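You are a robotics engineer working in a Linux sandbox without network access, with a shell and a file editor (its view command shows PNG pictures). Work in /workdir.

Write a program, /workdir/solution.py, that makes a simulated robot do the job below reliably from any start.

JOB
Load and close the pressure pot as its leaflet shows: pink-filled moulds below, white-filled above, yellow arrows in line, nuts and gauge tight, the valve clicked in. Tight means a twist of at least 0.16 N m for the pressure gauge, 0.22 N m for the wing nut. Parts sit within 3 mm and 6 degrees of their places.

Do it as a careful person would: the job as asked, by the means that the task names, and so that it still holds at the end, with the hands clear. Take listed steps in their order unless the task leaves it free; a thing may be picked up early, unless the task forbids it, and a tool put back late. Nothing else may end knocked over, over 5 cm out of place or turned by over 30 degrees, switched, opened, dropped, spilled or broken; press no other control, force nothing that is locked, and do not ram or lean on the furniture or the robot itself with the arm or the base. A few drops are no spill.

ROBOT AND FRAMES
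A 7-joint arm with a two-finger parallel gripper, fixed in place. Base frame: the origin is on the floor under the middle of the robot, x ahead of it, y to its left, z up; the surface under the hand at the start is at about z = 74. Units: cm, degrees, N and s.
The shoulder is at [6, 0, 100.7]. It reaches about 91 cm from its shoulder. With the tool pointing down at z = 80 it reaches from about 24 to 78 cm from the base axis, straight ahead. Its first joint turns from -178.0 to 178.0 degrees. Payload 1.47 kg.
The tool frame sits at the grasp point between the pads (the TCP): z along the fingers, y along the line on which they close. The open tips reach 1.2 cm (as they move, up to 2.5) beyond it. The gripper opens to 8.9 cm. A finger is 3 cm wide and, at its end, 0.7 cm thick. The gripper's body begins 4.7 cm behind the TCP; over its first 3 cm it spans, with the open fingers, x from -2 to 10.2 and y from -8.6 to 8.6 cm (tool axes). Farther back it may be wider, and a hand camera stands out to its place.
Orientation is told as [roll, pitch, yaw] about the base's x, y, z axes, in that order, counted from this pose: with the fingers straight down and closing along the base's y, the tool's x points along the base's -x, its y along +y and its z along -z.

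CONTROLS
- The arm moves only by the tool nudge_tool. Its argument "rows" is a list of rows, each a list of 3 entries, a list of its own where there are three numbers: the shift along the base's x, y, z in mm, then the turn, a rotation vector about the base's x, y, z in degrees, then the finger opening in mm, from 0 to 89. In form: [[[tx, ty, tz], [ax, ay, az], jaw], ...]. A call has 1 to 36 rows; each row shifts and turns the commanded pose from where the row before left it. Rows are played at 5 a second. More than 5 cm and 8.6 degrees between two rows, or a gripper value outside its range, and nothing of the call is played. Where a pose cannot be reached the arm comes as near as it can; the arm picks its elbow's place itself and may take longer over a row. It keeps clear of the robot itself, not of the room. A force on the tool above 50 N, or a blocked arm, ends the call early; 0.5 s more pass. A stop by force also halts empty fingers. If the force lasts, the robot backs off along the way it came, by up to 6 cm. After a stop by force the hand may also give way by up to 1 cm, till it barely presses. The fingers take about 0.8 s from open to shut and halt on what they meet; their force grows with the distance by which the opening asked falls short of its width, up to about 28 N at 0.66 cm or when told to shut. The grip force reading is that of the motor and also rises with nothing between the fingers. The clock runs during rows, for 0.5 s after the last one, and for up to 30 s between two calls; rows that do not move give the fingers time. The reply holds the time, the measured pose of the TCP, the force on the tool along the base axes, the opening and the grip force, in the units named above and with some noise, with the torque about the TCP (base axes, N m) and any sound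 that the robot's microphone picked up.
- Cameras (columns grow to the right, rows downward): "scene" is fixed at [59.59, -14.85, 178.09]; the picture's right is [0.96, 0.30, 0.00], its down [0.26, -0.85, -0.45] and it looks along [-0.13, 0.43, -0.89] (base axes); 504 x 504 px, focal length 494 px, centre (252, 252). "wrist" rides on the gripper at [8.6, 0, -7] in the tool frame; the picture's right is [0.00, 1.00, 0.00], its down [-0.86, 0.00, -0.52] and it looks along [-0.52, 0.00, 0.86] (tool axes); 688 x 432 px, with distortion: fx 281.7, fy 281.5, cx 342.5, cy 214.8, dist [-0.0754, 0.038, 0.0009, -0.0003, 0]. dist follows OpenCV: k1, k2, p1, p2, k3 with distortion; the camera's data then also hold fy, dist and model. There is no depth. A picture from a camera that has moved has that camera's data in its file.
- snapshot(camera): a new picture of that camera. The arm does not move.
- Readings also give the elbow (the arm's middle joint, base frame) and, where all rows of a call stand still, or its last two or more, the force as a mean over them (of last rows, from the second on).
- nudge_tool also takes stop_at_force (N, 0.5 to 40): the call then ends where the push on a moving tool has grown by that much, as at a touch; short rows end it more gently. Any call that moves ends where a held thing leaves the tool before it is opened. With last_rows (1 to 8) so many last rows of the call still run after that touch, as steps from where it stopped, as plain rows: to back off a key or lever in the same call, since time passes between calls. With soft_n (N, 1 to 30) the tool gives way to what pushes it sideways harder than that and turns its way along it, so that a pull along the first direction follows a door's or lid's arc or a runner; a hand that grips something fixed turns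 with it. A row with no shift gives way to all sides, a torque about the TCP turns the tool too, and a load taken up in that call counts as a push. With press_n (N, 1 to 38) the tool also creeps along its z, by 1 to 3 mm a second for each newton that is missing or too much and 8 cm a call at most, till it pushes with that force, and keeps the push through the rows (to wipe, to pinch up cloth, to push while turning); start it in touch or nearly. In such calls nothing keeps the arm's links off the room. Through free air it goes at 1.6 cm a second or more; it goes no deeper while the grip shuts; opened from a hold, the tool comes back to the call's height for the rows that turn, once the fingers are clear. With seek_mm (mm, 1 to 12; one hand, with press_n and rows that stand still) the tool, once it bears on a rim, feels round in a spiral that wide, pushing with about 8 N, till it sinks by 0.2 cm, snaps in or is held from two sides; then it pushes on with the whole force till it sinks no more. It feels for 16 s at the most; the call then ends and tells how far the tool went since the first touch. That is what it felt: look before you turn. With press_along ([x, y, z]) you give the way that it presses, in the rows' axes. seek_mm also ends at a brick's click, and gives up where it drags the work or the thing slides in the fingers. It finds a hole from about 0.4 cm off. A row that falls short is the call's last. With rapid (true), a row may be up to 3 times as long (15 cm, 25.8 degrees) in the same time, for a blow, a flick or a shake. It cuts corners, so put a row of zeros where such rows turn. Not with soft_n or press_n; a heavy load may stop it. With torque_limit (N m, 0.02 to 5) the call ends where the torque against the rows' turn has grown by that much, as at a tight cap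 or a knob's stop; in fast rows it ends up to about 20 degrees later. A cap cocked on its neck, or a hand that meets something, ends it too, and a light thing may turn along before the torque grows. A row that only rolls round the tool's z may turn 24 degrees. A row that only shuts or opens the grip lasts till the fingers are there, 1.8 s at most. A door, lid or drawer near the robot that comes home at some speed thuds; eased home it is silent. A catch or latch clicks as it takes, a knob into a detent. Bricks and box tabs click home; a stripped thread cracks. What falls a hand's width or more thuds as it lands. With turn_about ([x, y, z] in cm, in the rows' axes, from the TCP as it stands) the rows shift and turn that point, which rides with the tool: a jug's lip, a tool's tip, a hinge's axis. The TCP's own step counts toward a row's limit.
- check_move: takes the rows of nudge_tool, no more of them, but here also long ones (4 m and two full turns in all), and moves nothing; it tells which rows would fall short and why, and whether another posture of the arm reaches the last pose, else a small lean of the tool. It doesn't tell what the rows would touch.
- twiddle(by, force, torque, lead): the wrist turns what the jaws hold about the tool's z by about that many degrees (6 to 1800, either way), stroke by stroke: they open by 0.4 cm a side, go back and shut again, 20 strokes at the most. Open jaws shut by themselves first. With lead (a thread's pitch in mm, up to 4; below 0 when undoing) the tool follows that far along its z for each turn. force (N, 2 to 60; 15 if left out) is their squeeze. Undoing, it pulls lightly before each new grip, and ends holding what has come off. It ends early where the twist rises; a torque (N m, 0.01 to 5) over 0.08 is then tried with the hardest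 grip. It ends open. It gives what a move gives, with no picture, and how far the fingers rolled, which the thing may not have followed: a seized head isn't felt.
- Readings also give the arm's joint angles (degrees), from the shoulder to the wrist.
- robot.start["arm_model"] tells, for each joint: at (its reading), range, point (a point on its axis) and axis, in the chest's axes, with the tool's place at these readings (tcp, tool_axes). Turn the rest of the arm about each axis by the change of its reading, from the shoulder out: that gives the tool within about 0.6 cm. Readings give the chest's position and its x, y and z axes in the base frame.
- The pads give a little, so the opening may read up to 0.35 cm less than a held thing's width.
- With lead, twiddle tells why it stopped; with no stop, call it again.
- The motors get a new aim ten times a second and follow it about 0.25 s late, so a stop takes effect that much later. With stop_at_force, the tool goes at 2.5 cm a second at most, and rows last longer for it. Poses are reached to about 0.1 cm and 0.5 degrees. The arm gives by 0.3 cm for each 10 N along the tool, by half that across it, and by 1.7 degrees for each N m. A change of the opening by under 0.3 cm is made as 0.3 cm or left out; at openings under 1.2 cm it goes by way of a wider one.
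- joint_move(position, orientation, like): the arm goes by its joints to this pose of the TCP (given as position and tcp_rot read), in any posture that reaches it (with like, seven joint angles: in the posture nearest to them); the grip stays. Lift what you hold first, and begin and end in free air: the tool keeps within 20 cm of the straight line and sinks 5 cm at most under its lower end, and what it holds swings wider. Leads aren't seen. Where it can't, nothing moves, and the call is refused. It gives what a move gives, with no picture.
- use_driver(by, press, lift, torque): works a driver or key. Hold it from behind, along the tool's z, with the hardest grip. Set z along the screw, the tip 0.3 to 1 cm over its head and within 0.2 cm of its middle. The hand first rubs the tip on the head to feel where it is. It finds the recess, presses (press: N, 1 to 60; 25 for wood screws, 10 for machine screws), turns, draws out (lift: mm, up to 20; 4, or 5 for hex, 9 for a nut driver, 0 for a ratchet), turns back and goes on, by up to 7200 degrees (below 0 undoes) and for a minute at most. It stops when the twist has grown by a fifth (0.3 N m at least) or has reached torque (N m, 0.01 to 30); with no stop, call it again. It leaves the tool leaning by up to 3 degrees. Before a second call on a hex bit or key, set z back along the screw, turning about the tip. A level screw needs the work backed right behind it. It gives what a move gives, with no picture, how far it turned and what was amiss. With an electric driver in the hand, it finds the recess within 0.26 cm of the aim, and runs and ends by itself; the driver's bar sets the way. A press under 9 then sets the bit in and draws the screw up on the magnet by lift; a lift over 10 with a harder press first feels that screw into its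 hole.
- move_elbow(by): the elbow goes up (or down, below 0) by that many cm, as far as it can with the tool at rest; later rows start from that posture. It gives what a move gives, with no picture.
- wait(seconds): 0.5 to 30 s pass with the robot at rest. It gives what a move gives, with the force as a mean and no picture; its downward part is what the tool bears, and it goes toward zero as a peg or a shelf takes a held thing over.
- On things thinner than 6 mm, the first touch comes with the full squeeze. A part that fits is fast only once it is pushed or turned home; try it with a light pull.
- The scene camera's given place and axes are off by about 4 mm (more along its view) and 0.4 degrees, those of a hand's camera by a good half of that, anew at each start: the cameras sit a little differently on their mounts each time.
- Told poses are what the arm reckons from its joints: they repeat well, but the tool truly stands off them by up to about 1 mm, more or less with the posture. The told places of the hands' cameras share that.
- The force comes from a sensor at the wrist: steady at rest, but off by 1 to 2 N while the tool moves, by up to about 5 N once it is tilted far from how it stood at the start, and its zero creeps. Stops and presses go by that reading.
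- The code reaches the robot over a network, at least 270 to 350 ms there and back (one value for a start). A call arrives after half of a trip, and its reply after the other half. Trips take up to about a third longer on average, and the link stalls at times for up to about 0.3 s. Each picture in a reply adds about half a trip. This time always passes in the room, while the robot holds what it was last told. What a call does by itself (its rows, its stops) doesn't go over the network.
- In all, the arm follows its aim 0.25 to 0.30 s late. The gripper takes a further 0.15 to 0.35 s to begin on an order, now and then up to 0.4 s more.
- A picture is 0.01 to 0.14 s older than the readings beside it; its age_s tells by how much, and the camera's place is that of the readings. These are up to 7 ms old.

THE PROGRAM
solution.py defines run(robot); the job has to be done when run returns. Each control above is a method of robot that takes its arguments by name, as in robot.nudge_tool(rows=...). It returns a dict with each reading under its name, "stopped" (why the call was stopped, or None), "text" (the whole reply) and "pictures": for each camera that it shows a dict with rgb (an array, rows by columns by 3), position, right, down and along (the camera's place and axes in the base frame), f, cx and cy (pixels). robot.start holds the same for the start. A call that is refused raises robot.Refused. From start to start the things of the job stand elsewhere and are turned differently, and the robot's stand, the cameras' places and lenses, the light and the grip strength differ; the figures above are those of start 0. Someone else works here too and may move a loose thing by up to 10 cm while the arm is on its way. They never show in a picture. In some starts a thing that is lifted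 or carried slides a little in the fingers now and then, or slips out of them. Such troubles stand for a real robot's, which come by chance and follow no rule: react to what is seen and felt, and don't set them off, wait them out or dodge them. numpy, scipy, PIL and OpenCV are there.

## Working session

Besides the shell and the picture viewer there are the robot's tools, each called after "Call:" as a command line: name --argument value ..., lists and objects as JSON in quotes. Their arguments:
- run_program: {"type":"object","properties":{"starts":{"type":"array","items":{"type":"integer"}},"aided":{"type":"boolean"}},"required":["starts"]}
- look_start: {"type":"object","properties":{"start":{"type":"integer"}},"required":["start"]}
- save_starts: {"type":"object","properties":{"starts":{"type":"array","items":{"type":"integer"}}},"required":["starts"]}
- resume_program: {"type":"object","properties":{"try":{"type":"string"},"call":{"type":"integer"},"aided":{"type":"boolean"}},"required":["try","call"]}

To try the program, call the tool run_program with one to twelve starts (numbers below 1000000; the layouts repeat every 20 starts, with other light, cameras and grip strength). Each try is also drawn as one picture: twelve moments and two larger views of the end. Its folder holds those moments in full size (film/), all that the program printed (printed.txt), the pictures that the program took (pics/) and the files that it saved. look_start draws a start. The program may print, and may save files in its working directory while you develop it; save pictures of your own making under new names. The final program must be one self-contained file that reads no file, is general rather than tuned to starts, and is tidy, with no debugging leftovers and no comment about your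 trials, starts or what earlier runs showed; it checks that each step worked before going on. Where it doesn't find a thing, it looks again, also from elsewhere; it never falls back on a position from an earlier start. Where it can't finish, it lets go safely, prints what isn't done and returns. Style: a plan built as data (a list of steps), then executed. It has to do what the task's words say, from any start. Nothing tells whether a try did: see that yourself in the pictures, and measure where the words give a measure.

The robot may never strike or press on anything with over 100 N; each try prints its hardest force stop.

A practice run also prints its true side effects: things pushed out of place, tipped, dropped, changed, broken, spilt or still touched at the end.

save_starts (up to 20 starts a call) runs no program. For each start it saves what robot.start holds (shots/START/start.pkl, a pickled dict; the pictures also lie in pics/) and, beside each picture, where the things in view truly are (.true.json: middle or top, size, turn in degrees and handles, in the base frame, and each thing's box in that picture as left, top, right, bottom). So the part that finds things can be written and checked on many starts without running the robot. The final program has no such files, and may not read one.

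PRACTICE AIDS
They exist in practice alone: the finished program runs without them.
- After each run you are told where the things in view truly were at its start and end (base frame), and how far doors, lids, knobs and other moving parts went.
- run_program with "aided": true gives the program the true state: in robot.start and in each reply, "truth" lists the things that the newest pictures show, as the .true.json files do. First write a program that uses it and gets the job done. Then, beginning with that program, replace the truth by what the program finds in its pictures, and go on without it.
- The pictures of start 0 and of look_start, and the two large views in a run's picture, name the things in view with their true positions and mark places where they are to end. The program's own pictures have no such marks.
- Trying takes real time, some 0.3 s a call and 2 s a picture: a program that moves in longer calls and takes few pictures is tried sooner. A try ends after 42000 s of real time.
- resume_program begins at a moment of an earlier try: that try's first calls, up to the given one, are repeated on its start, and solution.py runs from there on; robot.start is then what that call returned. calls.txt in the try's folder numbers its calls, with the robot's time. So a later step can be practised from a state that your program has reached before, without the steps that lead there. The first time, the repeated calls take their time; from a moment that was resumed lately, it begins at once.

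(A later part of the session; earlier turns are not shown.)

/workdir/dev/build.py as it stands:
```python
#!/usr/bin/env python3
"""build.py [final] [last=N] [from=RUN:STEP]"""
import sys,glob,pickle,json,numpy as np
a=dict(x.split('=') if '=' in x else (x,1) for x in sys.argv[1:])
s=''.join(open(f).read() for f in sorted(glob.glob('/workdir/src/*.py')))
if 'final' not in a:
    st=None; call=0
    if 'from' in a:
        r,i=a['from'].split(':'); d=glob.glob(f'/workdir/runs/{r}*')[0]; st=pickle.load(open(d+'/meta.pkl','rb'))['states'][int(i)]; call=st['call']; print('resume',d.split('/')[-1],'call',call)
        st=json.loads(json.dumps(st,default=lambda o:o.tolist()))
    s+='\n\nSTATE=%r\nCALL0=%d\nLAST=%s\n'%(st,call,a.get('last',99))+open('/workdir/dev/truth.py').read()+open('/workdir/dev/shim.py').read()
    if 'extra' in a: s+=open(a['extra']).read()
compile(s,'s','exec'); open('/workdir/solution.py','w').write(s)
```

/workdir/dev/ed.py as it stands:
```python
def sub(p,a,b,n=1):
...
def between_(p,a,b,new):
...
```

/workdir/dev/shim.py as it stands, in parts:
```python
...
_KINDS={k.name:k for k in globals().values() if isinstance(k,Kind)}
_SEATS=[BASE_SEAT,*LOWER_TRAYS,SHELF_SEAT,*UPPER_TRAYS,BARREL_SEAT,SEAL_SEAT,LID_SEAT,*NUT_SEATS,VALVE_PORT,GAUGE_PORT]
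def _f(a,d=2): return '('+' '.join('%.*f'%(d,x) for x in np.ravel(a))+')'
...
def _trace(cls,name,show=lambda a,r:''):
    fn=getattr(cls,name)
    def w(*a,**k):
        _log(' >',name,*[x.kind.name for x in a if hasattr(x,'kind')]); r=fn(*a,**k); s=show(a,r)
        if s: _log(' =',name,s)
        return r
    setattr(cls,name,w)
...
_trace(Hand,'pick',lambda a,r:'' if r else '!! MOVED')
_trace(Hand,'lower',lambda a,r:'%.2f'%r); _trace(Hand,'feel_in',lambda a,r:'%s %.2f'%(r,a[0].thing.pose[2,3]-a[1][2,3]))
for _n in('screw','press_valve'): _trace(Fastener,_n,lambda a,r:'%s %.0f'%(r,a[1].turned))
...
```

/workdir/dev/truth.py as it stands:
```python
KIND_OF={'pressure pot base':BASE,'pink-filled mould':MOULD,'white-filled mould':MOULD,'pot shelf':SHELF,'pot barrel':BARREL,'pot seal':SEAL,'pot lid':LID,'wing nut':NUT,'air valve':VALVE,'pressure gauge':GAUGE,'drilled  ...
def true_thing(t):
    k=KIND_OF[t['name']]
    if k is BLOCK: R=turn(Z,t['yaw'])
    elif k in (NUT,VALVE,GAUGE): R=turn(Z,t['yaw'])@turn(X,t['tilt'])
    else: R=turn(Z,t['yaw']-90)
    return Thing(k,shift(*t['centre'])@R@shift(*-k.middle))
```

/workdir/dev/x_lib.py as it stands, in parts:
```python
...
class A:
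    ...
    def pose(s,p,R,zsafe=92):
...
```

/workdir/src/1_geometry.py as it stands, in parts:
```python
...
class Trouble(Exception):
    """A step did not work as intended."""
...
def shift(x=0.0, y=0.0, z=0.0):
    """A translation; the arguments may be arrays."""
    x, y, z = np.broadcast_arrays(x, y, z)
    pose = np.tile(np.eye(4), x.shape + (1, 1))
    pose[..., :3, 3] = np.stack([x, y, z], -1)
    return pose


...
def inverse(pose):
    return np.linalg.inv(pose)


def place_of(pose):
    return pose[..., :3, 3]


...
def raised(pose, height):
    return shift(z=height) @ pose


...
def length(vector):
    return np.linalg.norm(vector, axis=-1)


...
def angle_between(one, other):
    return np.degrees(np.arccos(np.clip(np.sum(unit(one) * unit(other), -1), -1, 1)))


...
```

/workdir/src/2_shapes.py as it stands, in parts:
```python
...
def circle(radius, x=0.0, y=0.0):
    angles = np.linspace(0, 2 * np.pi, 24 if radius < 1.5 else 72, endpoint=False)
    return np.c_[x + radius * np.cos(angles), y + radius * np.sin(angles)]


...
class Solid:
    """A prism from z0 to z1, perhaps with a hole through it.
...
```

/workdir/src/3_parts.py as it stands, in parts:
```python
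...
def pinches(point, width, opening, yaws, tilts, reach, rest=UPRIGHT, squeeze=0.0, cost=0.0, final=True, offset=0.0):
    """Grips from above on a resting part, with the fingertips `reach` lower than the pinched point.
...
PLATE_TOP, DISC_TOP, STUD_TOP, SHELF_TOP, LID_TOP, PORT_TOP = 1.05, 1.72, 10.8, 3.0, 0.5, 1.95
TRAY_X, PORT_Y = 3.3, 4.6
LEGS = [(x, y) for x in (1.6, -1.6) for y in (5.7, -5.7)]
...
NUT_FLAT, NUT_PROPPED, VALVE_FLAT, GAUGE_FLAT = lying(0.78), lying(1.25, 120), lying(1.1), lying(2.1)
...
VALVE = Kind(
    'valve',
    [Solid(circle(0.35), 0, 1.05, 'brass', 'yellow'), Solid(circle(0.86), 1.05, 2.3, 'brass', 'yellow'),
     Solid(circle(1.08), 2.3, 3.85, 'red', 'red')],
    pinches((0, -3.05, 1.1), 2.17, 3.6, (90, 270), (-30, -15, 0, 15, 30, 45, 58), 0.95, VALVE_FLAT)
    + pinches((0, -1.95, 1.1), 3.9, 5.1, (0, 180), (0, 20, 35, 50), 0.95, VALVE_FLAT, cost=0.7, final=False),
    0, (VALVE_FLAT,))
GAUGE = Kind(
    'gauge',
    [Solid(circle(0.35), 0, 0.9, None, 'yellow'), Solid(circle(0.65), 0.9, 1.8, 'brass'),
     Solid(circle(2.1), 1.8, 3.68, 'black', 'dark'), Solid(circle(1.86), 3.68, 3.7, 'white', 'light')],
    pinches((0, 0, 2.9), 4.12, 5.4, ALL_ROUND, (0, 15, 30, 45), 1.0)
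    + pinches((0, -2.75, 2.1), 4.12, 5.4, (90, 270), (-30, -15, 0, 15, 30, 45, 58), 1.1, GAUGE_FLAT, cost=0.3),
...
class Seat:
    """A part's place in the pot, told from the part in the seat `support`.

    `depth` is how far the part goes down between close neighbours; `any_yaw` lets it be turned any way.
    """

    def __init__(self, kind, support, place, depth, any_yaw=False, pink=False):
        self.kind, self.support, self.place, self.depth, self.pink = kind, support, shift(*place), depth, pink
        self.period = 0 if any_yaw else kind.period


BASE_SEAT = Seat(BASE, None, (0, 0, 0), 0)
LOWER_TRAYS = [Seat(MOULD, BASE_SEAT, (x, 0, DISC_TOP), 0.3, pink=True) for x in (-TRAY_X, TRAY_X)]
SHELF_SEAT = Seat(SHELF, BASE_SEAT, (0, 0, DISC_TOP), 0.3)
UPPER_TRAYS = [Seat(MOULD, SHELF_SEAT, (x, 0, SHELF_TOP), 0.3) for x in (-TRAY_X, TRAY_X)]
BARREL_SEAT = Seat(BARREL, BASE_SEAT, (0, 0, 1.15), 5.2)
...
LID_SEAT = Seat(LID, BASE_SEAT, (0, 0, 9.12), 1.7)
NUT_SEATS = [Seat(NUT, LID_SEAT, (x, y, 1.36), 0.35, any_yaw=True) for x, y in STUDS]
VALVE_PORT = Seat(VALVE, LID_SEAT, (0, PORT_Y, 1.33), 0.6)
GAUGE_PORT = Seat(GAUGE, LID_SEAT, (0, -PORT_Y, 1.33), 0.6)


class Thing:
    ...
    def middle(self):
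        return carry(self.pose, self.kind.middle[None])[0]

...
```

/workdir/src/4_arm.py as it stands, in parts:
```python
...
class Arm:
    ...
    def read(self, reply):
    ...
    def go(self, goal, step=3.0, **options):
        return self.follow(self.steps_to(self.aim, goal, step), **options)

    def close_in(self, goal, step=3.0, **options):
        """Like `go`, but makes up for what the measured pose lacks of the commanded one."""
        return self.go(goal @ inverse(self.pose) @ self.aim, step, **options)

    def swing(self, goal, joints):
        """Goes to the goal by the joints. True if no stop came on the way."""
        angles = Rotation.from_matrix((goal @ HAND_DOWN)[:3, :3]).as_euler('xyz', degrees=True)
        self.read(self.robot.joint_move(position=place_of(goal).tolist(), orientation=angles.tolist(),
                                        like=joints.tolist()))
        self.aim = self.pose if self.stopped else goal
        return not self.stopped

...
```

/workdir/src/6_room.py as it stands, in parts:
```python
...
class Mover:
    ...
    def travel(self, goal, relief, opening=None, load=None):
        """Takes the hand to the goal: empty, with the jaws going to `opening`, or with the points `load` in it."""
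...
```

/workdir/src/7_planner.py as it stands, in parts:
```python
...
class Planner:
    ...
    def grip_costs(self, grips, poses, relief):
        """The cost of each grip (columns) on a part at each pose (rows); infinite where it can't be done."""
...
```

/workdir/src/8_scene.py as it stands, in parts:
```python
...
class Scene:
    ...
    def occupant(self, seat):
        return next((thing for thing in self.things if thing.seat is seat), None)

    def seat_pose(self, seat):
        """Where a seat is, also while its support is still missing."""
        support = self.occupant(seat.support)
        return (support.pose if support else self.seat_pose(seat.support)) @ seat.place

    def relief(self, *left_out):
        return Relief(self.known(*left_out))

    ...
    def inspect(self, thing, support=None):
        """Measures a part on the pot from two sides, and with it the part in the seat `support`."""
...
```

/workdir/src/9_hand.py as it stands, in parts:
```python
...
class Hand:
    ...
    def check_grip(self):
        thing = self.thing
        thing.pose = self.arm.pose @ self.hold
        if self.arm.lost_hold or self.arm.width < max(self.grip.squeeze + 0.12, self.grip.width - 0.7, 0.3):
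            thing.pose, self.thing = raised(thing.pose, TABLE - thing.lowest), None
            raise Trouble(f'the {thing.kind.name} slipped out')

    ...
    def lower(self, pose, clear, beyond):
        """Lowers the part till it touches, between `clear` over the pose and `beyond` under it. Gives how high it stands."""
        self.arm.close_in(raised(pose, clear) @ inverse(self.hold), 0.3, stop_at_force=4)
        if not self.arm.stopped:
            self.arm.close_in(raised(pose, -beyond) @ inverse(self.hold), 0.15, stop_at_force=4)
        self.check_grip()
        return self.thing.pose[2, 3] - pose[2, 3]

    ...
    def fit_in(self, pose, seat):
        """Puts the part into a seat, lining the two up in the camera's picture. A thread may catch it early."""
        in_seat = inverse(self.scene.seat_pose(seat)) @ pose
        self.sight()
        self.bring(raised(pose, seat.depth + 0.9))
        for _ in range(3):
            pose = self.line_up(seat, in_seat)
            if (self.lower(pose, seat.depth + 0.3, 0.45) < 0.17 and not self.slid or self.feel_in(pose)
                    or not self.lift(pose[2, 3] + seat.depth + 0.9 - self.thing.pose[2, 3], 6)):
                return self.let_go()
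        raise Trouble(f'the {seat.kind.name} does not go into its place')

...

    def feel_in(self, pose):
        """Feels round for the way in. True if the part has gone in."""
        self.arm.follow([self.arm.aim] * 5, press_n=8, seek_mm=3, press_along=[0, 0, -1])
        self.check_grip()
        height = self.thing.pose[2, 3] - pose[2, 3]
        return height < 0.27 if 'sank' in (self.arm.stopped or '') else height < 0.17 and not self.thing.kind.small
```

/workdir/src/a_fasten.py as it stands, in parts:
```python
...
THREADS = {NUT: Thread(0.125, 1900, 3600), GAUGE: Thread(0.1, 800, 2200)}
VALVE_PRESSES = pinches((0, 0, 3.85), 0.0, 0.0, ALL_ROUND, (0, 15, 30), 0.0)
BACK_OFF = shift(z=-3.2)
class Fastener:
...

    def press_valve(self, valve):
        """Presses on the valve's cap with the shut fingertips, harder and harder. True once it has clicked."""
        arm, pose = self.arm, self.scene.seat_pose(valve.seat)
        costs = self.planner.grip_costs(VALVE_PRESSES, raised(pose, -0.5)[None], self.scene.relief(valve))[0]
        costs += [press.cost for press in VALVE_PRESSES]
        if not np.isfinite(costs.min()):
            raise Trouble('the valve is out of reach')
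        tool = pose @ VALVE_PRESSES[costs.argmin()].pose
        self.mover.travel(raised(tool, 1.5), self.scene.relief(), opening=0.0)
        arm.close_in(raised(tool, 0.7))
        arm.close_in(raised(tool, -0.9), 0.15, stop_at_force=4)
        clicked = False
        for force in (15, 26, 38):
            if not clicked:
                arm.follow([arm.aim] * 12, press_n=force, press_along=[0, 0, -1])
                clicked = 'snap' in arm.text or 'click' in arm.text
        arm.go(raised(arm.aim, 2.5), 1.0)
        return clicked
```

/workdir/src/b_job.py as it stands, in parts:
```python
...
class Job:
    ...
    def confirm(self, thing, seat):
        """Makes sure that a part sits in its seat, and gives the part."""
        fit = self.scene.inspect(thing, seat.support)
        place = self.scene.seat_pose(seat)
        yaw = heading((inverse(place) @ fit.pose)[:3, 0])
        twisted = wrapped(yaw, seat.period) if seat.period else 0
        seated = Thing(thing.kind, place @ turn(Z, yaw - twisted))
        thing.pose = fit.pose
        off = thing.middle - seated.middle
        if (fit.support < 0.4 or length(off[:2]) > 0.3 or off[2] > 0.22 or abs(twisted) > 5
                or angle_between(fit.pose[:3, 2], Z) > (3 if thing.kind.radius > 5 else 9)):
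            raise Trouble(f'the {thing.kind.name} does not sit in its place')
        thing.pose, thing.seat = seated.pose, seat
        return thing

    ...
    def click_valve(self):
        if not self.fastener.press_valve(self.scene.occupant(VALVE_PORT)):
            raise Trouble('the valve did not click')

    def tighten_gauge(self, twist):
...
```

```bash
cd /workdir && cat dev/ed.py && python3 - <<'E'
exec(open('dev/ed.py').read())
sub('3_parts',"""    pinches((0, -3.05, 1.1), 2.17, 3.6, (90, 270), (-30, -15, 0, 15, 30, 45, 58), 0.95, VALVE_FLAT)
""","""    pinches((0, -3.05, 1.1), 2.17, 3.6, (90, 270), (45, 52, 58), 0.95, VALVE_FLAT)
    + pinches((0, -3.05, 1.1), 2.17, 3.6, (90, 270), (-30, -15, 0, 15, 30), 0.95, VALVE_FLAT, final=False)
""")
sub('3_parts','''    `depth` is how far the part goes down between close neighbours; `any_yaw` lets it be turned any way.
    """

    def __init__(self, kind, support, place, depth, any_yaw=False, pink=False):
        self.kind, self.support, self.place, self.depth, self.pink = kind, support, shift(*place), depth, pink
        self.period = 0 if any_yaw else kind.period
''','''    `depth` is how far the part goes down between close neighbours, `lean` how far it may lean there,
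    and `any_yaw` lets it be turned any way.
    """

    def __init__(self, kind, support, place, depth, lean=3, any_yaw=False, pink=False):
        self.kind, self.support, self.place, self.depth = kind, support, shift(*place), depth
        self.lean, self.period, self.pink = lean, 0 if any_yaw else kind.period, pink
''')
sub('3_parts',"DISC_TOP), 0.3, pink=True)","DISC_TOP), 0.3, 6, pink=True)")
sub('3_parts',"(x, 0, SHELF_TOP), 0.3)","(x, 0, SHELF_TOP), 0.3, 6)")
sub('3_parts',"0.35, any_yaw=True)","0.35, 10, any_yaw=True)")
sub('3_parts',"""VALVE_PORT = Seat(VALVE, LID_SEAT, (0, PORT_Y, 1.33), 0.6)
GAUGE_PORT = Seat(GAUGE, LID_SEAT, (0, -PORT_Y, 1.33), 0.6)
""","""VALVE_PORT = Seat(VALVE, LID_SEAT, (0, PORT_Y, 1.36), 0.6, 14)
VALVE_HOME = Seat(VALVE, LID_SEAT, (0, PORT_Y, 0.88), 1.1, 5)
GAUGE_PORT = Seat(GAUGE, LID_SEAT, (0, -PORT_Y, 1.45), 0.5, 10)
""")
sub('4_arm','''    def swing(self''','''    def push_down(self, goal, force):
        """Pushes down toward the goal step by step, making up for how the arm gives sideways.

        Ends there, at the force or at a click. True if the force was not met.
        """
        for _ in range(25):
            x, y, z = place_of(goal - self.pose)
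            if self.force[2] > force or z > 0 or not self.go(shift(x, y, -0.22) @ self.aim) or 'snap' in self.text:
                break
        return self.force[2] <= force

    def ease_off(self):
        """Takes back the push, and leaves the tool where it is."""
        self.go(self.pose, 1.0)

    def swing(self''')
sub('4_arm','''        Ends there, at the force or at a click. True if the force was not met.
''','''        Ends there, at the force or at a click, and then eases off.
''')
sub('4_arm','''        return self.force[2] <= force

    def ease_off(self):
        """Takes back the push, and leaves the tool where it is."""
        self.go(self.pose, 1.0)
''','''        self.go(self.pose, 1.0)
''')
sub('9_hand','''            if (self.lower(pose, seat.depth + 0.3, 0.45) < 0.17 and not self.slid or self.feel_in(pose)
''','''            if (self.push_in(pose, seat.depth) and not self.slid or self.feel_in(pose)
''')
sub('9_hand','''    def feel_in(self''','''    def push_in(self, pose, depth):
        """Lowers the part, and pushes lightly if it is held up. True if it has gone in."""
        if self.lower(pose, depth + 0.3, 0.45) > 0.17:
            self.arm.push_down(raised(pose, -0.1) @ inverse(self.hold), 6)
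            self.check_grip()
        return self.thing.pose[2, 3] - pose[2, 3] <= 0.17

    def feel_in(self''')
between_('a_fasten','    def press_valve','\n\n\n' ,'') if False else None
s=open('src/a_fasten.py').read()
i=s.index('    def press_valve')
s=s[:i]+'''    def press_valve(self, valve, seen):
        """Sets the shut fingertips on the valve's cap where it was seen, draws it upright and presses it home."""
        arm, home = self.arm, self.scene.seat_pose(VALVE_HOME)
        costs = self.planner.grip_costs(VALVE_PRESSES, home[None], self.scene.relief(valve))[0]
        costs += [press.cost for press in VALVE_PRESSES]
        if not np.isfinite(costs.min()):
            raise Trouble('the valve is out of reach')
        tool = home @ VALVE_PRESSES[costs.argmin()].pose
        touch = shift(*place_of((seen - home) @ shift(z=VALVE_HEIGHT))) @ tool
        self.mover.travel(raised(touch, 1.5), self.scene.relief(), opening=0.0)
        arm.close_in(raised(touch, 0.7))
        arm.close_in(raised(touch, -0.5), 0.15, stop_at_force=4)
        arm.push_down(raised(tool, -0.4), 40)
        arm.go(raised(arm.aim, 2.5), 1.0)


'''
s=s.replace("VALVE_PRESSES = pinches((0, 0, 3.85),","VALVE_PRESSES = pinches((0, 0, VALVE_HEIGHT),")
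open('src/a_fasten.py','w').write(s)
sub('3_parts',"TRAY_X, PORT_Y = 3.3, 4.6","TRAY_X, PORT_Y, VALVE_HEIGHT = 3.3, 4.6, 3.85")
sub('3_parts',"Solid(circle(1.08), 2.3, 3.85, 'red', 'red')","Solid(circle(1.08), 2.3, VALVE_HEIGHT, 'red', 'red')")
sub('b_job','''        if not self.fastener.press_valve(self.scene.occupant(VALVE_PORT)):
            raise Trouble('the valve did not click')
''','''        """Presses the valve, and makes sure that it has sunk into its catch."""
        valve = self.scene.occupant(VALVE_PORT)
        self.fastener.press_valve(valve, self.scene.inspect(valve, LID_SEAT).pose)
        self.confirm(valve, VALVE_HOME)
''')
sub('b_job','''        off = thing.middle - seated.middle
        if (fit.support < 0.4 or length(off[:2]) > 0.3 or off[2] > 0.22 or abs(twisted) > 5
                or angle_between(fit.pose[:3, 2], Z) > (3 if thing.kind.radius > 5 else 9)):
''','''        aside, higher = length(place_of(fit.pose - place)[:2]), thing.middle[2] - seated.middle[2]
        if fit.support < 0.4 or aside > 0.3 or higher > 0.22 or abs(twisted) > 5 or angle_between(fit.pose[:3, 2], Z) > seat.lean:
''')
s=open('dev/shim.py').read()
s=s.replace("VALVE_PORT,GAUGE_PORT]","VALVE_PORT,GAUGE_PORT,VALVE_HOME]").replace("_trace(Hand,'lower'","_trace(Hand,'push_in',lambda a,r:'%s %.2f'%(r,a[0].thing.pose[2,3]-a[1][2,3])); _trace(Hand,'lower'")
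open('dev/shim.py','w').write(s)
E
cat dev/plan.py; (echo "STARTS=range(20)"; cat dev/plan.py) | dev/v
```

```text
def sub(p,a,b,n=1):
    p='/workdir/src/'+p.replace('.py','')+'.py'; s=open(p).read(); assert a in s,(p,a); open(p,'w').write(s.replace(a,b) if n==0 else s.replace(a,b,n))
def between_(p,a,b,new):
    p='/workdir/src/'+p.replace('.py','')+'.py'; s=open(p).read(); i=s.index(a); j=s.index(b,i) if b else len(s); open(p,'w').write(s[:i]+new+s[j:])
exec(open('dev/truth.py').read())
import os
class FA: pass
def layout(s):
    TH=[true_thing(t) for t in T.truth(s)]
    base=[t for t in TH if t.kind is BASE][0]
    if os.path.exists(f'dev/leaf{s}.pkl'): lp=pickle.load(open(f'dev/leaf{s}.pkl','rb'))
    else:
        az=45 if heading(base.middle-[6,0,0])>30 else 0; lp=shift(*place_of(base.pose))@turn(Z,az)@shift(15,0,0)
    return TH+[Thing(LEAFLET,lp)],base
SE=[(MOULD,(3.3,0,1.72)),(MOULD,(-3.3,0,1.72)),(SHELF,(0,0,1.72)),(MOULD,(3.3,0,4.72)),(MOULD,(-3.3,0,4.72)),(BARREL,(0,0,1.15)),(SEAL,(0,0,7.95)),(LID,(0,0,9.05))]+[(NUT,(x,y,10.4)) for x,y in STUDS]+[(VALVE,(0,4.6,10.4)),(GAUGE,(0,-4.6,10.4))]
for s in STARTS:
    t0=time.time(); a=FA(); a.chain=Chain(T.load(s)); pl=Planner(Mover(a)); TH,base=layout(s)
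    P=np.vstack([carry(t.pose,t.kind.rough_skin) for t in TH]); table=cv2.convexHull(P[P[:,2]<76,:2].astype(np.float32)); out=[]
    for k,p in SE:
        t=[t for t in TH if t.kind is k and not t.seat][0]; rel=Relief([o for o in TH if o is not t]); o=k.name[0]
        for i in range(5):
            c=pl.next_carry(t,base.pose@shift(*p)@turn(Z,np.arange(0,360,15 if k is NUT else k.period or 15)),rel,table)
            if i==0: o+='%.0f'%c.cost if np.isfinite(c.cost) else '!!!'
            if not np.isfinite(c.cost): break
            tl=[angle_between((q@c.grip.pose)[:3,2],-Z) for q in (t.pose,c.goal)]
            if max(tl)>1 or i or not c.final: o+=':%.0f'%tl[0]+('>%.0f'%tl[1] if abs(tl[0]-tl[1])>3 else '')
            t.pose=c.goal
            if c.final: break
        t.pose=base.pose@shift(p[0],p[1],p[2]-(.8 if k is NUT else 0)); t.seat=1; out.append(o)
    print(s,'%.0fs'%(time.time()-t0),' '.join(out))
0 6s m7 m7 s3 m7 m7 b4 s5 l3 w14:0:60>30:15 w14:20:60>30:0 w14:0:60>30:0 w4:20:60>30:0 v7:46 g4
1 4s m7 m7 s3 m7 m7 b4 s4 l4 w11:60>30:0 w13:0:60>30:0 w14:0:60>30:0 w13:0:60>30:0 v7:46 g4
2 5s m7 m6 s4 m7 m7 b4 s4 l3 w14:0:60>30:0 w10:60>30:0 w18:50:60>30:0 w14:0:60>30:0 v8:46 g4:30
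3 4s m7 m6 s3 m7 m7 b4 s4 l3 w14:0:60>30:0 w12:60>30:0 w16:10:60>30:0 w11:60>30:0 v8:46 g4
4 4s m7 m7 s3 m7 m7 b4 s5 l4 w11:60>30:0 w10:60>30:0 w12:60>30:0 w11:60>30:0 v8:46 g4
5 4s m7 m7 s3 m7 m7 b4 s4 l3 w14:0:60>30:0 w14:0:60>30:0 w11:60>30:0 w12:60>30:0 v7:46 g4
6 6s m7 m7 s3 m7 m8 b4 s4 l3 w10:60>30:0 w15:20:60>30:0 w15:0:60>30:0 w14:0:60>30:0 v5:20:1:45 g4
7 5s m7 m7 s3 m7 m7 b4 s4 l3 w14:0:60>30:15 w10:60>30:0 w14:0:60>30:15 w11:60>30:0 v7:53>38 g4:30
8 4s m7 m6 s3 m7 m7 b4 s4 l3 w11:60>30:0 w14:0:60>30:15 w11:60>30:0 w14:0:60>30:15 v12:20:45 g4Traceback (most recent call last):
  File "/tmp/v_5735.py", line 22, in <module>
    c=pl.next_carry(t,base.pose@shift(*p)@turn(Z,np.arange(0,360,15 if k is NUT else k.period or 15)),rel,table)
  File "/workdir/src/7_planner.py", line 89, in next_carry
    return self.relocation(thing, relief, table)
           ~~~~~~~~~~~~~~~^^^^^^^^^^^^^^^^^^^^^^
  File "/workdir/src/7_planner.py", line 67, in relocation
    raise Trouble(f'there is no way to take hold of the {kind.name}')
src.Trouble: there is no way to take hold of the valve
```

```bash
cd /workdir && (echo "STARTS=range(10,20)"; cat dev/plan.py) | dev/v | sed 's/.* v/v/'; python3 dev/build.py from=020_start9:22
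```

```text
v12:35:45 g4
v7:46 g5:30
v8:46 g4
v7:46 g11:2:30>60
v7:46 g4:30
v11:20:45 g4
v8:46 g4
v7:46 g4
v7:46 g4
v8:46 g4
resume 020_start9 call 1144
```

Call:
resume_program --try "020_start9" --call 1144 --aided true

```text
start 9: the program ran to its end; ended at 2566 s after 158 calls; force stops 0; side effects: none; picture: runs/021_start9/film.png
truly, at the start (base frame, cm): pressure pot base middle [46.3, 39.2, 79.4], turned -45.0 degrees; pot shelf middle [21.1, 44.1, 76.9], turned -45.0 degrees; pink-filled mould middle [27.8, 28.2, 74.8], turned 145.0 degrees; pink-filled mould middle [40.7, 25.2, 74.8], turned -49.0 degrees; white-filled mould middle [33.2, 19.8, 74.8], turned 47.0 degrees; white-filled mould middle [33.6, 32.4, 74.8], turned -42.0 degrees; pot barrel middle [34.7, 55.2, 77.7], turned 50.0 degrees; pot seal middle [5.8, 65.4, 74.5], turned -26.0 degrees; pot lid middle [50.5, 11.1, 75.4], turned -45.0 degrees; pressure gauge middle [66.0, 32.0, 75.8], turned 135.0 degrees; air valve middle [49.9, 52.3, 75.1], turned 171.0 degrees; wing nut middle [68.7, 16.3, 74.8], turned -24.0 degrees; wing nut middle [78.5, 12.9, 74.8], turned -77.0 degrees; wing nut middle [62.7, -3.7, 74.8], turned 61.0 degrees; wing nut middle [84.7, 30.3, 74.8], turned -8.0 degrees
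truly, at the end (base frame, cm): pressure pot base middle [46.2, 39.2, 79.4], turned -45.0 degrees; pot shelf middle [46.7, 39.6, 78.7], turned -45.0 degrees; pink-filled mould middle [44.3, 37.3, 76.6], turned 135.0 degrees; pot barrel middle [46.8, 39.7, 78.9], turned -9.0 degrees; pot seal middle [46.7, 39.7, 82.5], turned -160.0 degrees; pot lid middle [46.7, 39.6, 84.5], turned -45.0 degrees; pressure gauge middle [43.4, 42.8, 86.1], turned 174.0 degrees; air valve middle [49.9, 36.3, 85.9], turned 111.0 degrees; wing nut middle [48.1, 30.0, 84.8], turned -88.0 degrees; wing nut middle [56.3, 38.2, 84.8], turned 78.0 degrees; wing nut middle [37.0, 41.0, 84.8], turned -70.0 degrees; wing nut middle [45.2, 49.2, 84.8], turned 101.0 degrees; pressure pot leaflet middle [68.8, 53.3, 87.3], turned -44.0 degrees; drilled block middle [61.2, 25.8, 74.9], turned -45.0 degrees
The pressure pot is loaded and closed. ['22:the valve does not sit in its place']
```

```bash
cd /workdir && dev/lg 021 22 24 c | cut -c1-170 | grep -v "joint\|j89" | head -120
```

```text
STEP 22 put the valve in its port call 1144 t0 cpu1
   c1145 2230s nudge 1r (0 0 1.0) 0° j50  > (36.90 40.86 90.02) F(-.5 0 -.2) Tz0.01 w5.04  
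 = locate (17.87 52.09 75.10) pink0.00 err(-.03 -.01 0 0)
 = next_carry cost7.0 w2.2 final1 tilt 45>45
   c1152 2246s nudge 1r (0 0 0) 0° j36  > (19.63 51.81 87.93) F(-1.6 -.9 -.9) Tz-.10 w3.59  
   c1153 2250s nudge 5r (0 0 -80.3) 0° j36 {sf12} > (19.61 51.76 79.93) F(-1.9 -.8 -.8) Tz-.09 w3.59  
  fit#0 pick valve [1154] s0.86 n134 d(.08 -.02 0) (0 0 .1) err(.04 -.03 0 0)
   c1155 2252s nudge 1r (1.0 0 -6.6) 0° j36  > (19.76 51.83 79.28) F(-1.7 -.9 -.8) Tz-.11 w3.59  
   c1156 2256s nudge 19r (-.5 -.7 -27.0) 0° j36 {sf3} > (19.77 51.75 76.78) F(-2.0 -1.3 1.7) Tz-.10 w3.59  
   c1157 2257s nudge 1r (0 0 .8) 0° j36  > (19.77 51.75 76.78) F(-2.0 -1.2 1.9) Tz-.10 w3.59  
   c1158 2259s nudge 1r (0 0 0) 0° j0  > (19.85 51.76 76.82) F(-.8 -2.1 2.5) Tz-.08 w2.16  
   c1159 2260s wait {'seconds': .5} > (19.84 51.76 76.82) F(-.8 -1.8 2.4) Tz-.07 w2.16  
   c1160 2262s nudge 6r (0 0 20.0) 0° j0 {sf15} > (19.72 51.74 78.69) F(-1.6 -.7 -1.3) Tz-.08 w2.16  
 > fit_in valve
  fit#1 sight valve [1161] s0.77 n88 d(-.08 .04 .06) (-.1 -1.1 -.2) err(.08 .01 .02 0)
  fit#2 sight valve [1161] s0.87 n88 d(-.13 .05 -.16) (.1 -.4 -.2) err(.03 .02 -.20 0)
   c1162 2266s nudge 8r (0 0 133.0) 0° j0  > (19.77 51.75 92.10) F(-1.5 -.9 -1.0) Tz-.10 w2.16  
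   c1164 2272s nudge 2r (0 0 -22.3) 0° j0 {sf12} > (51.08 35.27 89.76) F(-1.1 -.8 -.6) Tz-.12 w2.16  
  fit#3 sight valve [1165] s0.67 n88 d(.06 -.03 -.08) (.4 0 -.1) err(.03 -.06 .06 0)
  fit#4 sight valve [1165] s0.67 n114 d(-.11 .14 -.16) (-1.2 -2.1 -.1) err(-.13 .10 -.02 0)
  fit#5 track_pot lid [1165] s0.55 n148 d(-.10 .07 0) (0 0 .1) err(-.15 .10 -.03 .38)
 > push_in
   c1166 2274s nudge 3r (-.8 .3 -6.2) 1° j0 {sf4} > (50.99 35.27 89.08) F(-1.0 -.8 -.9) Tz-.12 w2.16  
   c1167 2276s nudge 9r (.1 .3 -12.9) 0° j0 {sf4} > (51.02 35.29 88.90) F(-.9 -.6 -.2) Tz-.11 w2.16 STOPF5
 = lower .65
   c1168 2277s nudge 1r (-.2 .1 -2.2) 0° j0  > (51.06 35.27 88.87) F(-1.1 -1.5 2.7) Tz-.09 w2.16  
   c1169 2278s nudge 1r (-.6 .3 -2.2) 0° j0  > (51.06 35.25 88.86) F(-1.1 -2.5 6.0) Tz-.08 w2.16  
   c1170 2280s nudge 1r (-.6 .5 -2.2) 0° j0  > (51.06 35.25 88.85) F(-.6 -3.5 9.0) Tz-.07 w2.16  
   c1171 2281s nudge 1r (1.9 -1.4 6.1) 0° j0  > (51.06 35.24 88.85) F(-1.0 -.8 .1) Tz-.11 w2.16  
 = push_in False .61
 > feel_in
   c1172 2293s nudge 5r (0 0 0) 0° j0 {'press_n': 8, 'seek_mm': 3} > (51.15 35.18 88.42) F(-1.6 -.9 .4) Tz-.10 w2.16 stopped in row 5: it sank and bears again, or is held
 = feel_in True .21
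   c1173 2294s nudge 1r (0 0 0) 0° j36  > (51.15 35.18 88.41) F(-1.1 -.6 -.7) Tz-.11 w3.56  
   c1174 2296s nudge 4r (0 0 39.5) 0° j36  > (51.20 35.18 92.33) F(-1.3 -.7 -.8) Tz-.14 w3.56  
  fit#6 track_pot lid [1177, 1179] s0.84 n372 d(.01 -.08 0) (0 0 -.1) err(-.14 .02 -.03 .29)
  fit#7 inspect valve [1177, 1179] s0.80 n187 d(-.04 .02 -.17) (-5.5 -5.9 1.6) err(.02 -.02 -.11 0)
 = inspect s0.80 tilt7.3
!! TROUBLE the valve does not sit in its place
 > put_back
 > find_pot
  fit#8 track_pot lid [1182, 1184] s0.97 n402 d(.03 0 0) (0 0 -.1) err(-.11 .02 -.03 .23)
 > search_pot valve
  fit#9 search_pot valve [1186, 1188] s0.00 n0 d(0 0 0) (0 0 0) err(7.27 -6.66 -10.35 0)
  fit#10 search_pot valve [1186, 1188] s0.00 n23 d(0 0 0) (0 0 0) err(7.25 -7.18 -10.35 0)
  fit#11 search_pot valve [1186, 1188] s0.00 n0 d(0 0 0) (0 0 0) err(7.31 -6.71 -9.68 0)
  fit#12 search_pot valve [1186, 1188] s0.00 n23 d(0 0 0) (0 0 0) err(7.11 -7.26 -9.68 0)
  fit#13 search_pot valve [1186, 1188] s0.00 n0 d(0 0 0) (0 0 0) err(6.63 -6.27 -6.66 0)
  fit#14 search_pot valve [1186, 1188] s0.00 n0 d(0 0 0) (0 0 0) err(7.09 -6.87 -6.66 0)
  fit#15 search_pot valve [1186, 1188] s0.00 n0 d(0 0 0) (0 0 0) err(-13.45 -6.63 -1.83 0)
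  fit#16 search_pot valve [1186, 1188] s0.00 n0 d(0 0 0) (0 0 0) err(-13.45 -5.86 -1.83 0)
  fit#17 search_pot valve [1186, 1188] s0.90 n142 d(-.09 .05 -.01) (2.8 4.6 1.6) err(-.07 .03 -.12 0)
 = search_pot True
 = locate (49.83 36.43 86.38) pink0.00 err(-.07 .03 -.12 0)
 = next_carry cost7.0 w2.2 final1 tilt 30>32
   c1190 2331s nudge 1r (0 0 0) 0° j36  > (51.10 35.41 92.29) F(-1.0 -.1 -.3) Tz-.04 w3.56  
  fit#18 pick valve [1191] s0.72 n116 d(.03 .06 0) (0 0 -.1) err(-.04 .09 -.12 0)
   c1192 2332s nudge 1r (0 .5 -7.0) 0° j36  > (51.07 35.52 91.69) F(-.7 -.2 .2) Tz-.03 w3.56  
   c1193 2336s nudge 11r (.2 -.6 -30.5) 0° j36 {sf6} > (51.10 35.35 88.51) F(-.9 -.2 -.1) Tz-.03 w3.56  
   c1194 2337s nudge 1r (0 0 0) 0° j0  > (51.09 35.34 88.52) F(-1.1 -.3 .3) Tz-.03 w2.16  
   c1195 2339s wait {'seconds': .5} > (51.09 35.34 88.52) F(-1.1 -.3 .3) Tz-.04 w2.16  
   c1196 2341s nudge 6r (0 0 20.0) 0° j0 {sf15} > (51.07 35.37 90.55) F(-1.0 -.2 -.6) Tz-.05 w2.16  
 > fit_in valve
  fit#19 sight valve [1197] s0.83 n88 d(-.02 .05 .04) (.7 .4 -.2) err(.01 .04 -.05 0)
  fit#20 sight valve [1197] s0.84 n88 d(-.03 .07 .03) (.9 .4 -.3) err(0 .06 -.06 0)
   c1198 2343s nudge 3r (0 0 34.5) 0° j0  > (51.05 35.37 93.94) F(-.7 -.2 -.8) Tz-.04 w2.16  
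   c1200 2349s nudge 3r (0 0 -40.8) 0° j0 {sf12} > (49.01 37.85 89.86) F(0 .4 -.4) Tz0.01 w2.16  
  fit#21 sight valve [1201] s0.65 n90 d(.03 -.04 .05) (-.9 -.5 0) err(-.03 -.11 -.10 0)
  fit#22 sight valve [1201] s0.65 n90 d(0 .02 .08) (-.2 .2 .1) err(-.06 -.05 -.06 0)
  fit#23 track_pot lid [1201] s0.69 n204 d(.01 -.01 0) (0 0 0) err(-.10 .01 -.03 .27)
 > push_in
   c1202 2351s nudge 2r (0 -.1 -5.4) 0° j0 {sf4} > (49.02 37.87 89.40) F(-.1 .3 -.4) Tz0.03 w2.16  
   c1203 2353s nudge 10r (-.1 -.3 -14.3) 0° j0 {sf4} > (49.08 37.76 88.86) F(.4 -1.1 1.3) Tz0.02 w2.16 STOPF7
 = lower .43
   c1204 2354s nudge 1r (-.7 .8 -2.2) 0° j0  > (49.06 37.78 88.86) F(1.6 -3.0 3.9) Tz0.02 w2.16  
   c1205 2355s nudge 1r (-.5 .6 -2.2) 0° j0  > (49.06 37.78 88.86) F(.9 -3.9 7.1) Tz-.01 w2.16  
   c1206 2356s nudge 1r (1.0 -1.1 4.4) 0° j0  > (48.96 37.83 88.94) F(1.5 -1.2 1.6) Tz0.02 w2.16  
 = push_in False .53
 > feel_in
   c1207 2371s nudge 5r (0 0 0) 0° j0 {'press_n': 8, 'seek_mm': 3} > (48.90 38.07 88.40) F(1.0 -.5 .8) Tz0.02 w2.16 stopped in row 5: it sank and bears again, or is held 
 = feel_in True .00
   c1208 2373s nudge 1r (0 0 0) 0° j36  > (48.89 38.07 88.39) F(-.1 .4 -.2) Tz0.01 w3.56  
   c1209 2374s nudge 4r (0 0 38.2) 0° j36  > (48.95 38.05 92.22) F(0 .2 -.4) Tz0.01 w3.56  
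  fit#24 track_pot lid [1212, 1214] s0.87 n376 d(-.04 .02 0) (0 0 0) err(-.14 .04 -.03 .25)
  fit#25 inspect valve [1212, 1214] s0.79 n187 d(.03 0 .05) (-9.1 -7.9 -.1) err(-.01 -.02 -.09 0)
 = inspect s0.79 tilt12.7
 = confirm off(-.04 .18 .05)
STEP 23 press the valve till it clicks call 1214 t2384 cpu4
  fit#26 track_pot lid [1216, 1218] s0.85 n372 d(0 0 0) (0 0 0) err(-.14 .03 -.03 .24)
  fit#27 inspect valve [1216, 1218] s0.79 n187 d(-.04 .18 .07) (-9.9 -7.7 -.7) err(-.01 -.02 -.08 0)
 = inspect s0.79 tilt12.5
 > press_valve valve
   c1220 2396s nudge 1r (0 0 0) 0° j0  > (49.56 36.91 92.23) F(-.2 .3 0) Tz0.02 w0.00  
   c1221 2397s nudge 1r (-.2 0 -8.0) 0° j0  > (49.49 36.91 91.43) F(-.4 .3 0) Tz0.01 w0.00  
   c1222 2400s nudge 9r (.5 0 -12.0) 0° j0 {sf4} > (49.60 36.93 90.96) F(0 .5 .4) Tz0.01 w0.00 STOPF8
   c1223 2401s nudge 1r (2.3 -5.3 -2.2) 0° j0  > (49.82 36.38 90.87) F(-.4 1.0 2.5) Tz0.02 w0.00  
   c1224 2402s nudge 1r (.1 .2 -2.2) 0° j0  > (49.86 36.42 90.86) F(-1.2 .5 5.8) Tz0.02 w0.00  
   c1225 2403s nudge 1r (-.3 -.2 -2.2) 0° j0  > (49.88 36.45 90.85) F(-1.1 .2 8.4) Tz0.01 w0.00  
   c1226 2404s nudge 1r (-.5 -.5 -2.2) 0° j0  > (49.86 36.45 90.81) F(-1.3 -.2 10.6) Tz0.02 w0.00  
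   c1227 2405s nudge 1r (-.3 -.5 -2.2) 0° j0  > (49.90 36.44 90.81) F(-1.5 .1 13.3) Tz0.01 w0.00  
   c1228 2406s nudge 1r (-.7 -.4 -2.2) 0° j0  > (49.89 36.43 90.77) F(-1.8 0 16.0) Tz0.02 w0.00  
   c1229 2408s nudge 1r (-.6 -.3 -2.2) 0° j0  > (49.81 36.42 90.71) F(-2.2 -.5 18.4) Tz0.02 w0.00  
   c1230 2409s nudge 1r (.2 -.2 -2.2) 0° j0  > (49.85 36.44 90.70) F(-2.5 -.8 20.0) Tz0.02 w0.00  
   c1231 2410s nudge 1r (-.2 -.4 -2.2) 0° j0  > (49.86 36.45 90.67) F(-2.2 -1.0 22.2) Tz0.02 w0.00  
   c1232 2411s nudge 1r (-.3 -.5 -2.2) 0° j0  > (49.77 36.40 90.28) F(-2.2 1.0 20.1) Tz0.01 w0.00  heard: snap
   c1233 2412s nudge 2r (2.1 3.3 15.2) 1° j0  > (49.74 36.37 90.30) F(-1.6 -.2 3.0) Tz0.01 w0.00  
   c1234 2414s nudge 3r (0 0 25.0) 0° j0  > (49.66 36.46 92.72) F(-.2 .3 -.2) Tz0.02 w0.00  
 = press_valve None 0
  fit#28 track_pot lid [1237, 1239] s0.86 n371 d(.04 .01 0) (0 0 0) err(-.10 .05 -.03 .26)
  fit#29 inspect valve [1237, 1239] s0.80 n185 d(.02 .02 -.52) (.8 1.0 1.7) err(-.05 .12 -.06 0)
 = inspect s0.80 tilt1.3
 = confirm off(-.01 .01 -.04)
STEP 24 put the gauge in its port call 1239 t2423 cpu5
 = locate (65.92 32.06 75.85) pink0.00 err(-.08 .06 .05 0)
 = next_carry cost3.7 w4.1 final1 tilt 0>0
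   c1245 2436s nudge 1r (0 0 0) 0° j54  > (65.96 32.06 83.94) F(-.2 .3 -.1) Tz0.01 w5.41  
   c1246 2438s nudge 3r (0 0 -31.0) 0° j54 {sf12} > (65.92 32.08 80.88) F(0 .4 0) Tz0.01 w5.41  
  fit#31 pick gauge [1247] s0.85 n160 d(.02 -.03 0) (0 0 -.1) err(-.05 .03 .05 0)
   c1248 2440s nudge 1r (.3 -.5 -6.8) 0° j54  > (66.00 31.99 80.25) F(-.2 .3 .2) Tz0.01 w5.41  
   c1249 2442s nudge 7r (-.5 .4 -19.7) 0° j54 {sf6} > (65.87 32.05 78.28) F(-.1 .2 .1) Tz0.02 w5.41  
```

```bash
cd /workdir && python3 - <<'E'
exec(open('dev/ed.py').read())
sub('9_hand','''            if (self.push_in(pose, seat.depth) and not self.slid or self.feel_in(pose)
''','''            if (self.lower(pose, seat.depth + 0.3, 0.45) < 0.17 and not self.slid or self.feel_in(pose)
''')
between_('9_hand','    def push_in','    def feel_in','')
sub('3_parts',"""    pinches((0, -3.05, 1.1), 2.17, 3.6, (90, 270), (45, 52, 58), 0.95, VALVE_FLAT)
""","""    pinches((0, -3.05, 1.1), 2.17, 3.6, (90, 270), (52, 58), 0.95, VALVE_FLAT)
    + pinches((0, -3.05, 1.1), 2.17, 3.6, (90, 270), (45,), 0.95, VALVE_FLAT, cost=1)
""")
sub('3_parts',"(0, PORT_Y, 1.36), 0.6, 14)","(0, PORT_Y, 1.36), 0.6, 17)")
sub('b_job','''        aside, higher = length(place_of(fit.pose - place)[:2]), thing.middle[2] - seated.middle[2]
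        if fit.support < 0.4 or aside > 0.3 or higher > 0.22 or abs(twisted) > 5 or angle_between(fit.pose[:3, 2], Z) > seat.lean:
''','''        off, lean = thing.middle - seated.middle, angle_between(fit.pose[:3, 2], Z)
        if (fit.support < 0.4 or length(off[:2]) > 0.3 + np.radians(lean) * thing.kind.middle[2] or off[2] > 0.22
                or abs(twisted) > 5 or lean > seat.lean):
''')
s=open('dev/shim.py').read()
s=s.replace("_trace(Hand,'push_in',lambda a,r:'%s %.2f'%(r,a[0].thing.pose[2,3]-a[1][2,3])); ","")
open('dev/shim.py','w').write(s)
E
dev/lg 021 24 26 | cut -c1-150 | tail -30; python3 dev/build.py
```

```text
STEP 24 put the gauge in its port call 1239 t2423 cpu5
 = locate (65.92 32.06 75.85) pink0.00 err(-.08 .06 .05 0)
 = next_carry cost3.7 w4.1 final1 tilt 0>0
  fit#31 pick gauge [1247] s0.85 n160 d(.02 -.03 0) (0 0 -.1) err(-.05 .03 .05 0)
 > fit_in gauge
  fit#32 sight gauge [1253] s0.86 n106 d(-.01 -.02 -.01) (-.2 -.3 0) err(-.02 -.02 .03 0)
  fit#33 sight gauge [1253] s0.86 n107 d(-.04 -.11 -.09) (-1.0 -.5 0) err(-.05 -.11 -.05 0)
  fit#34 sight gauge [1257] s0.86 n105 d(0 -.02 -.01) (-.1 -.3 0) err(-.07 0 -.05 0)
  fit#35 sight gauge [1257] s0.86 n105 d(.01 -.07 -.05) (-.4 -.7 0) err(-.06 -.05 -.09 0)
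  fit#36 track_pot lid [1257] s0.96 n86 d(.03 0 0) (0 0 -.1) err(-.07 .05 -.03 .16)
 > push_in
 = lower .38
 = push_in False .33
 > feel_in
 = feel_in True .01
  fit#37 track_pot lid [1268, 1270] s0.93 n255 d(-.01 -.02 0) (0 0 .1) err(-.08 .03 -.03 .28)
  fit#38 inspect gauge [1268, 1270] s0.76 n320 d(-.03 .03 .07) (-.2 .6 -.2) err(-.06 .07 .05 0)
 = inspect s0.76 tilt0.9
 = confirm off(0 0 .08)
STEP 25 screw the gauge tight call 1270 t2479 cpu7
 = clamp tilt 0 arc 340..640
 > screw gauge
 = stroke 300° T-.00
 = stroke 300° T-.01
 = stroke 200° T0.01
 = stroke 272° T0.26
 = screw True 1072
STEP 26 take the hand away call 1299 t2560 cpu7
The pressure pot is loaded and closed.
```

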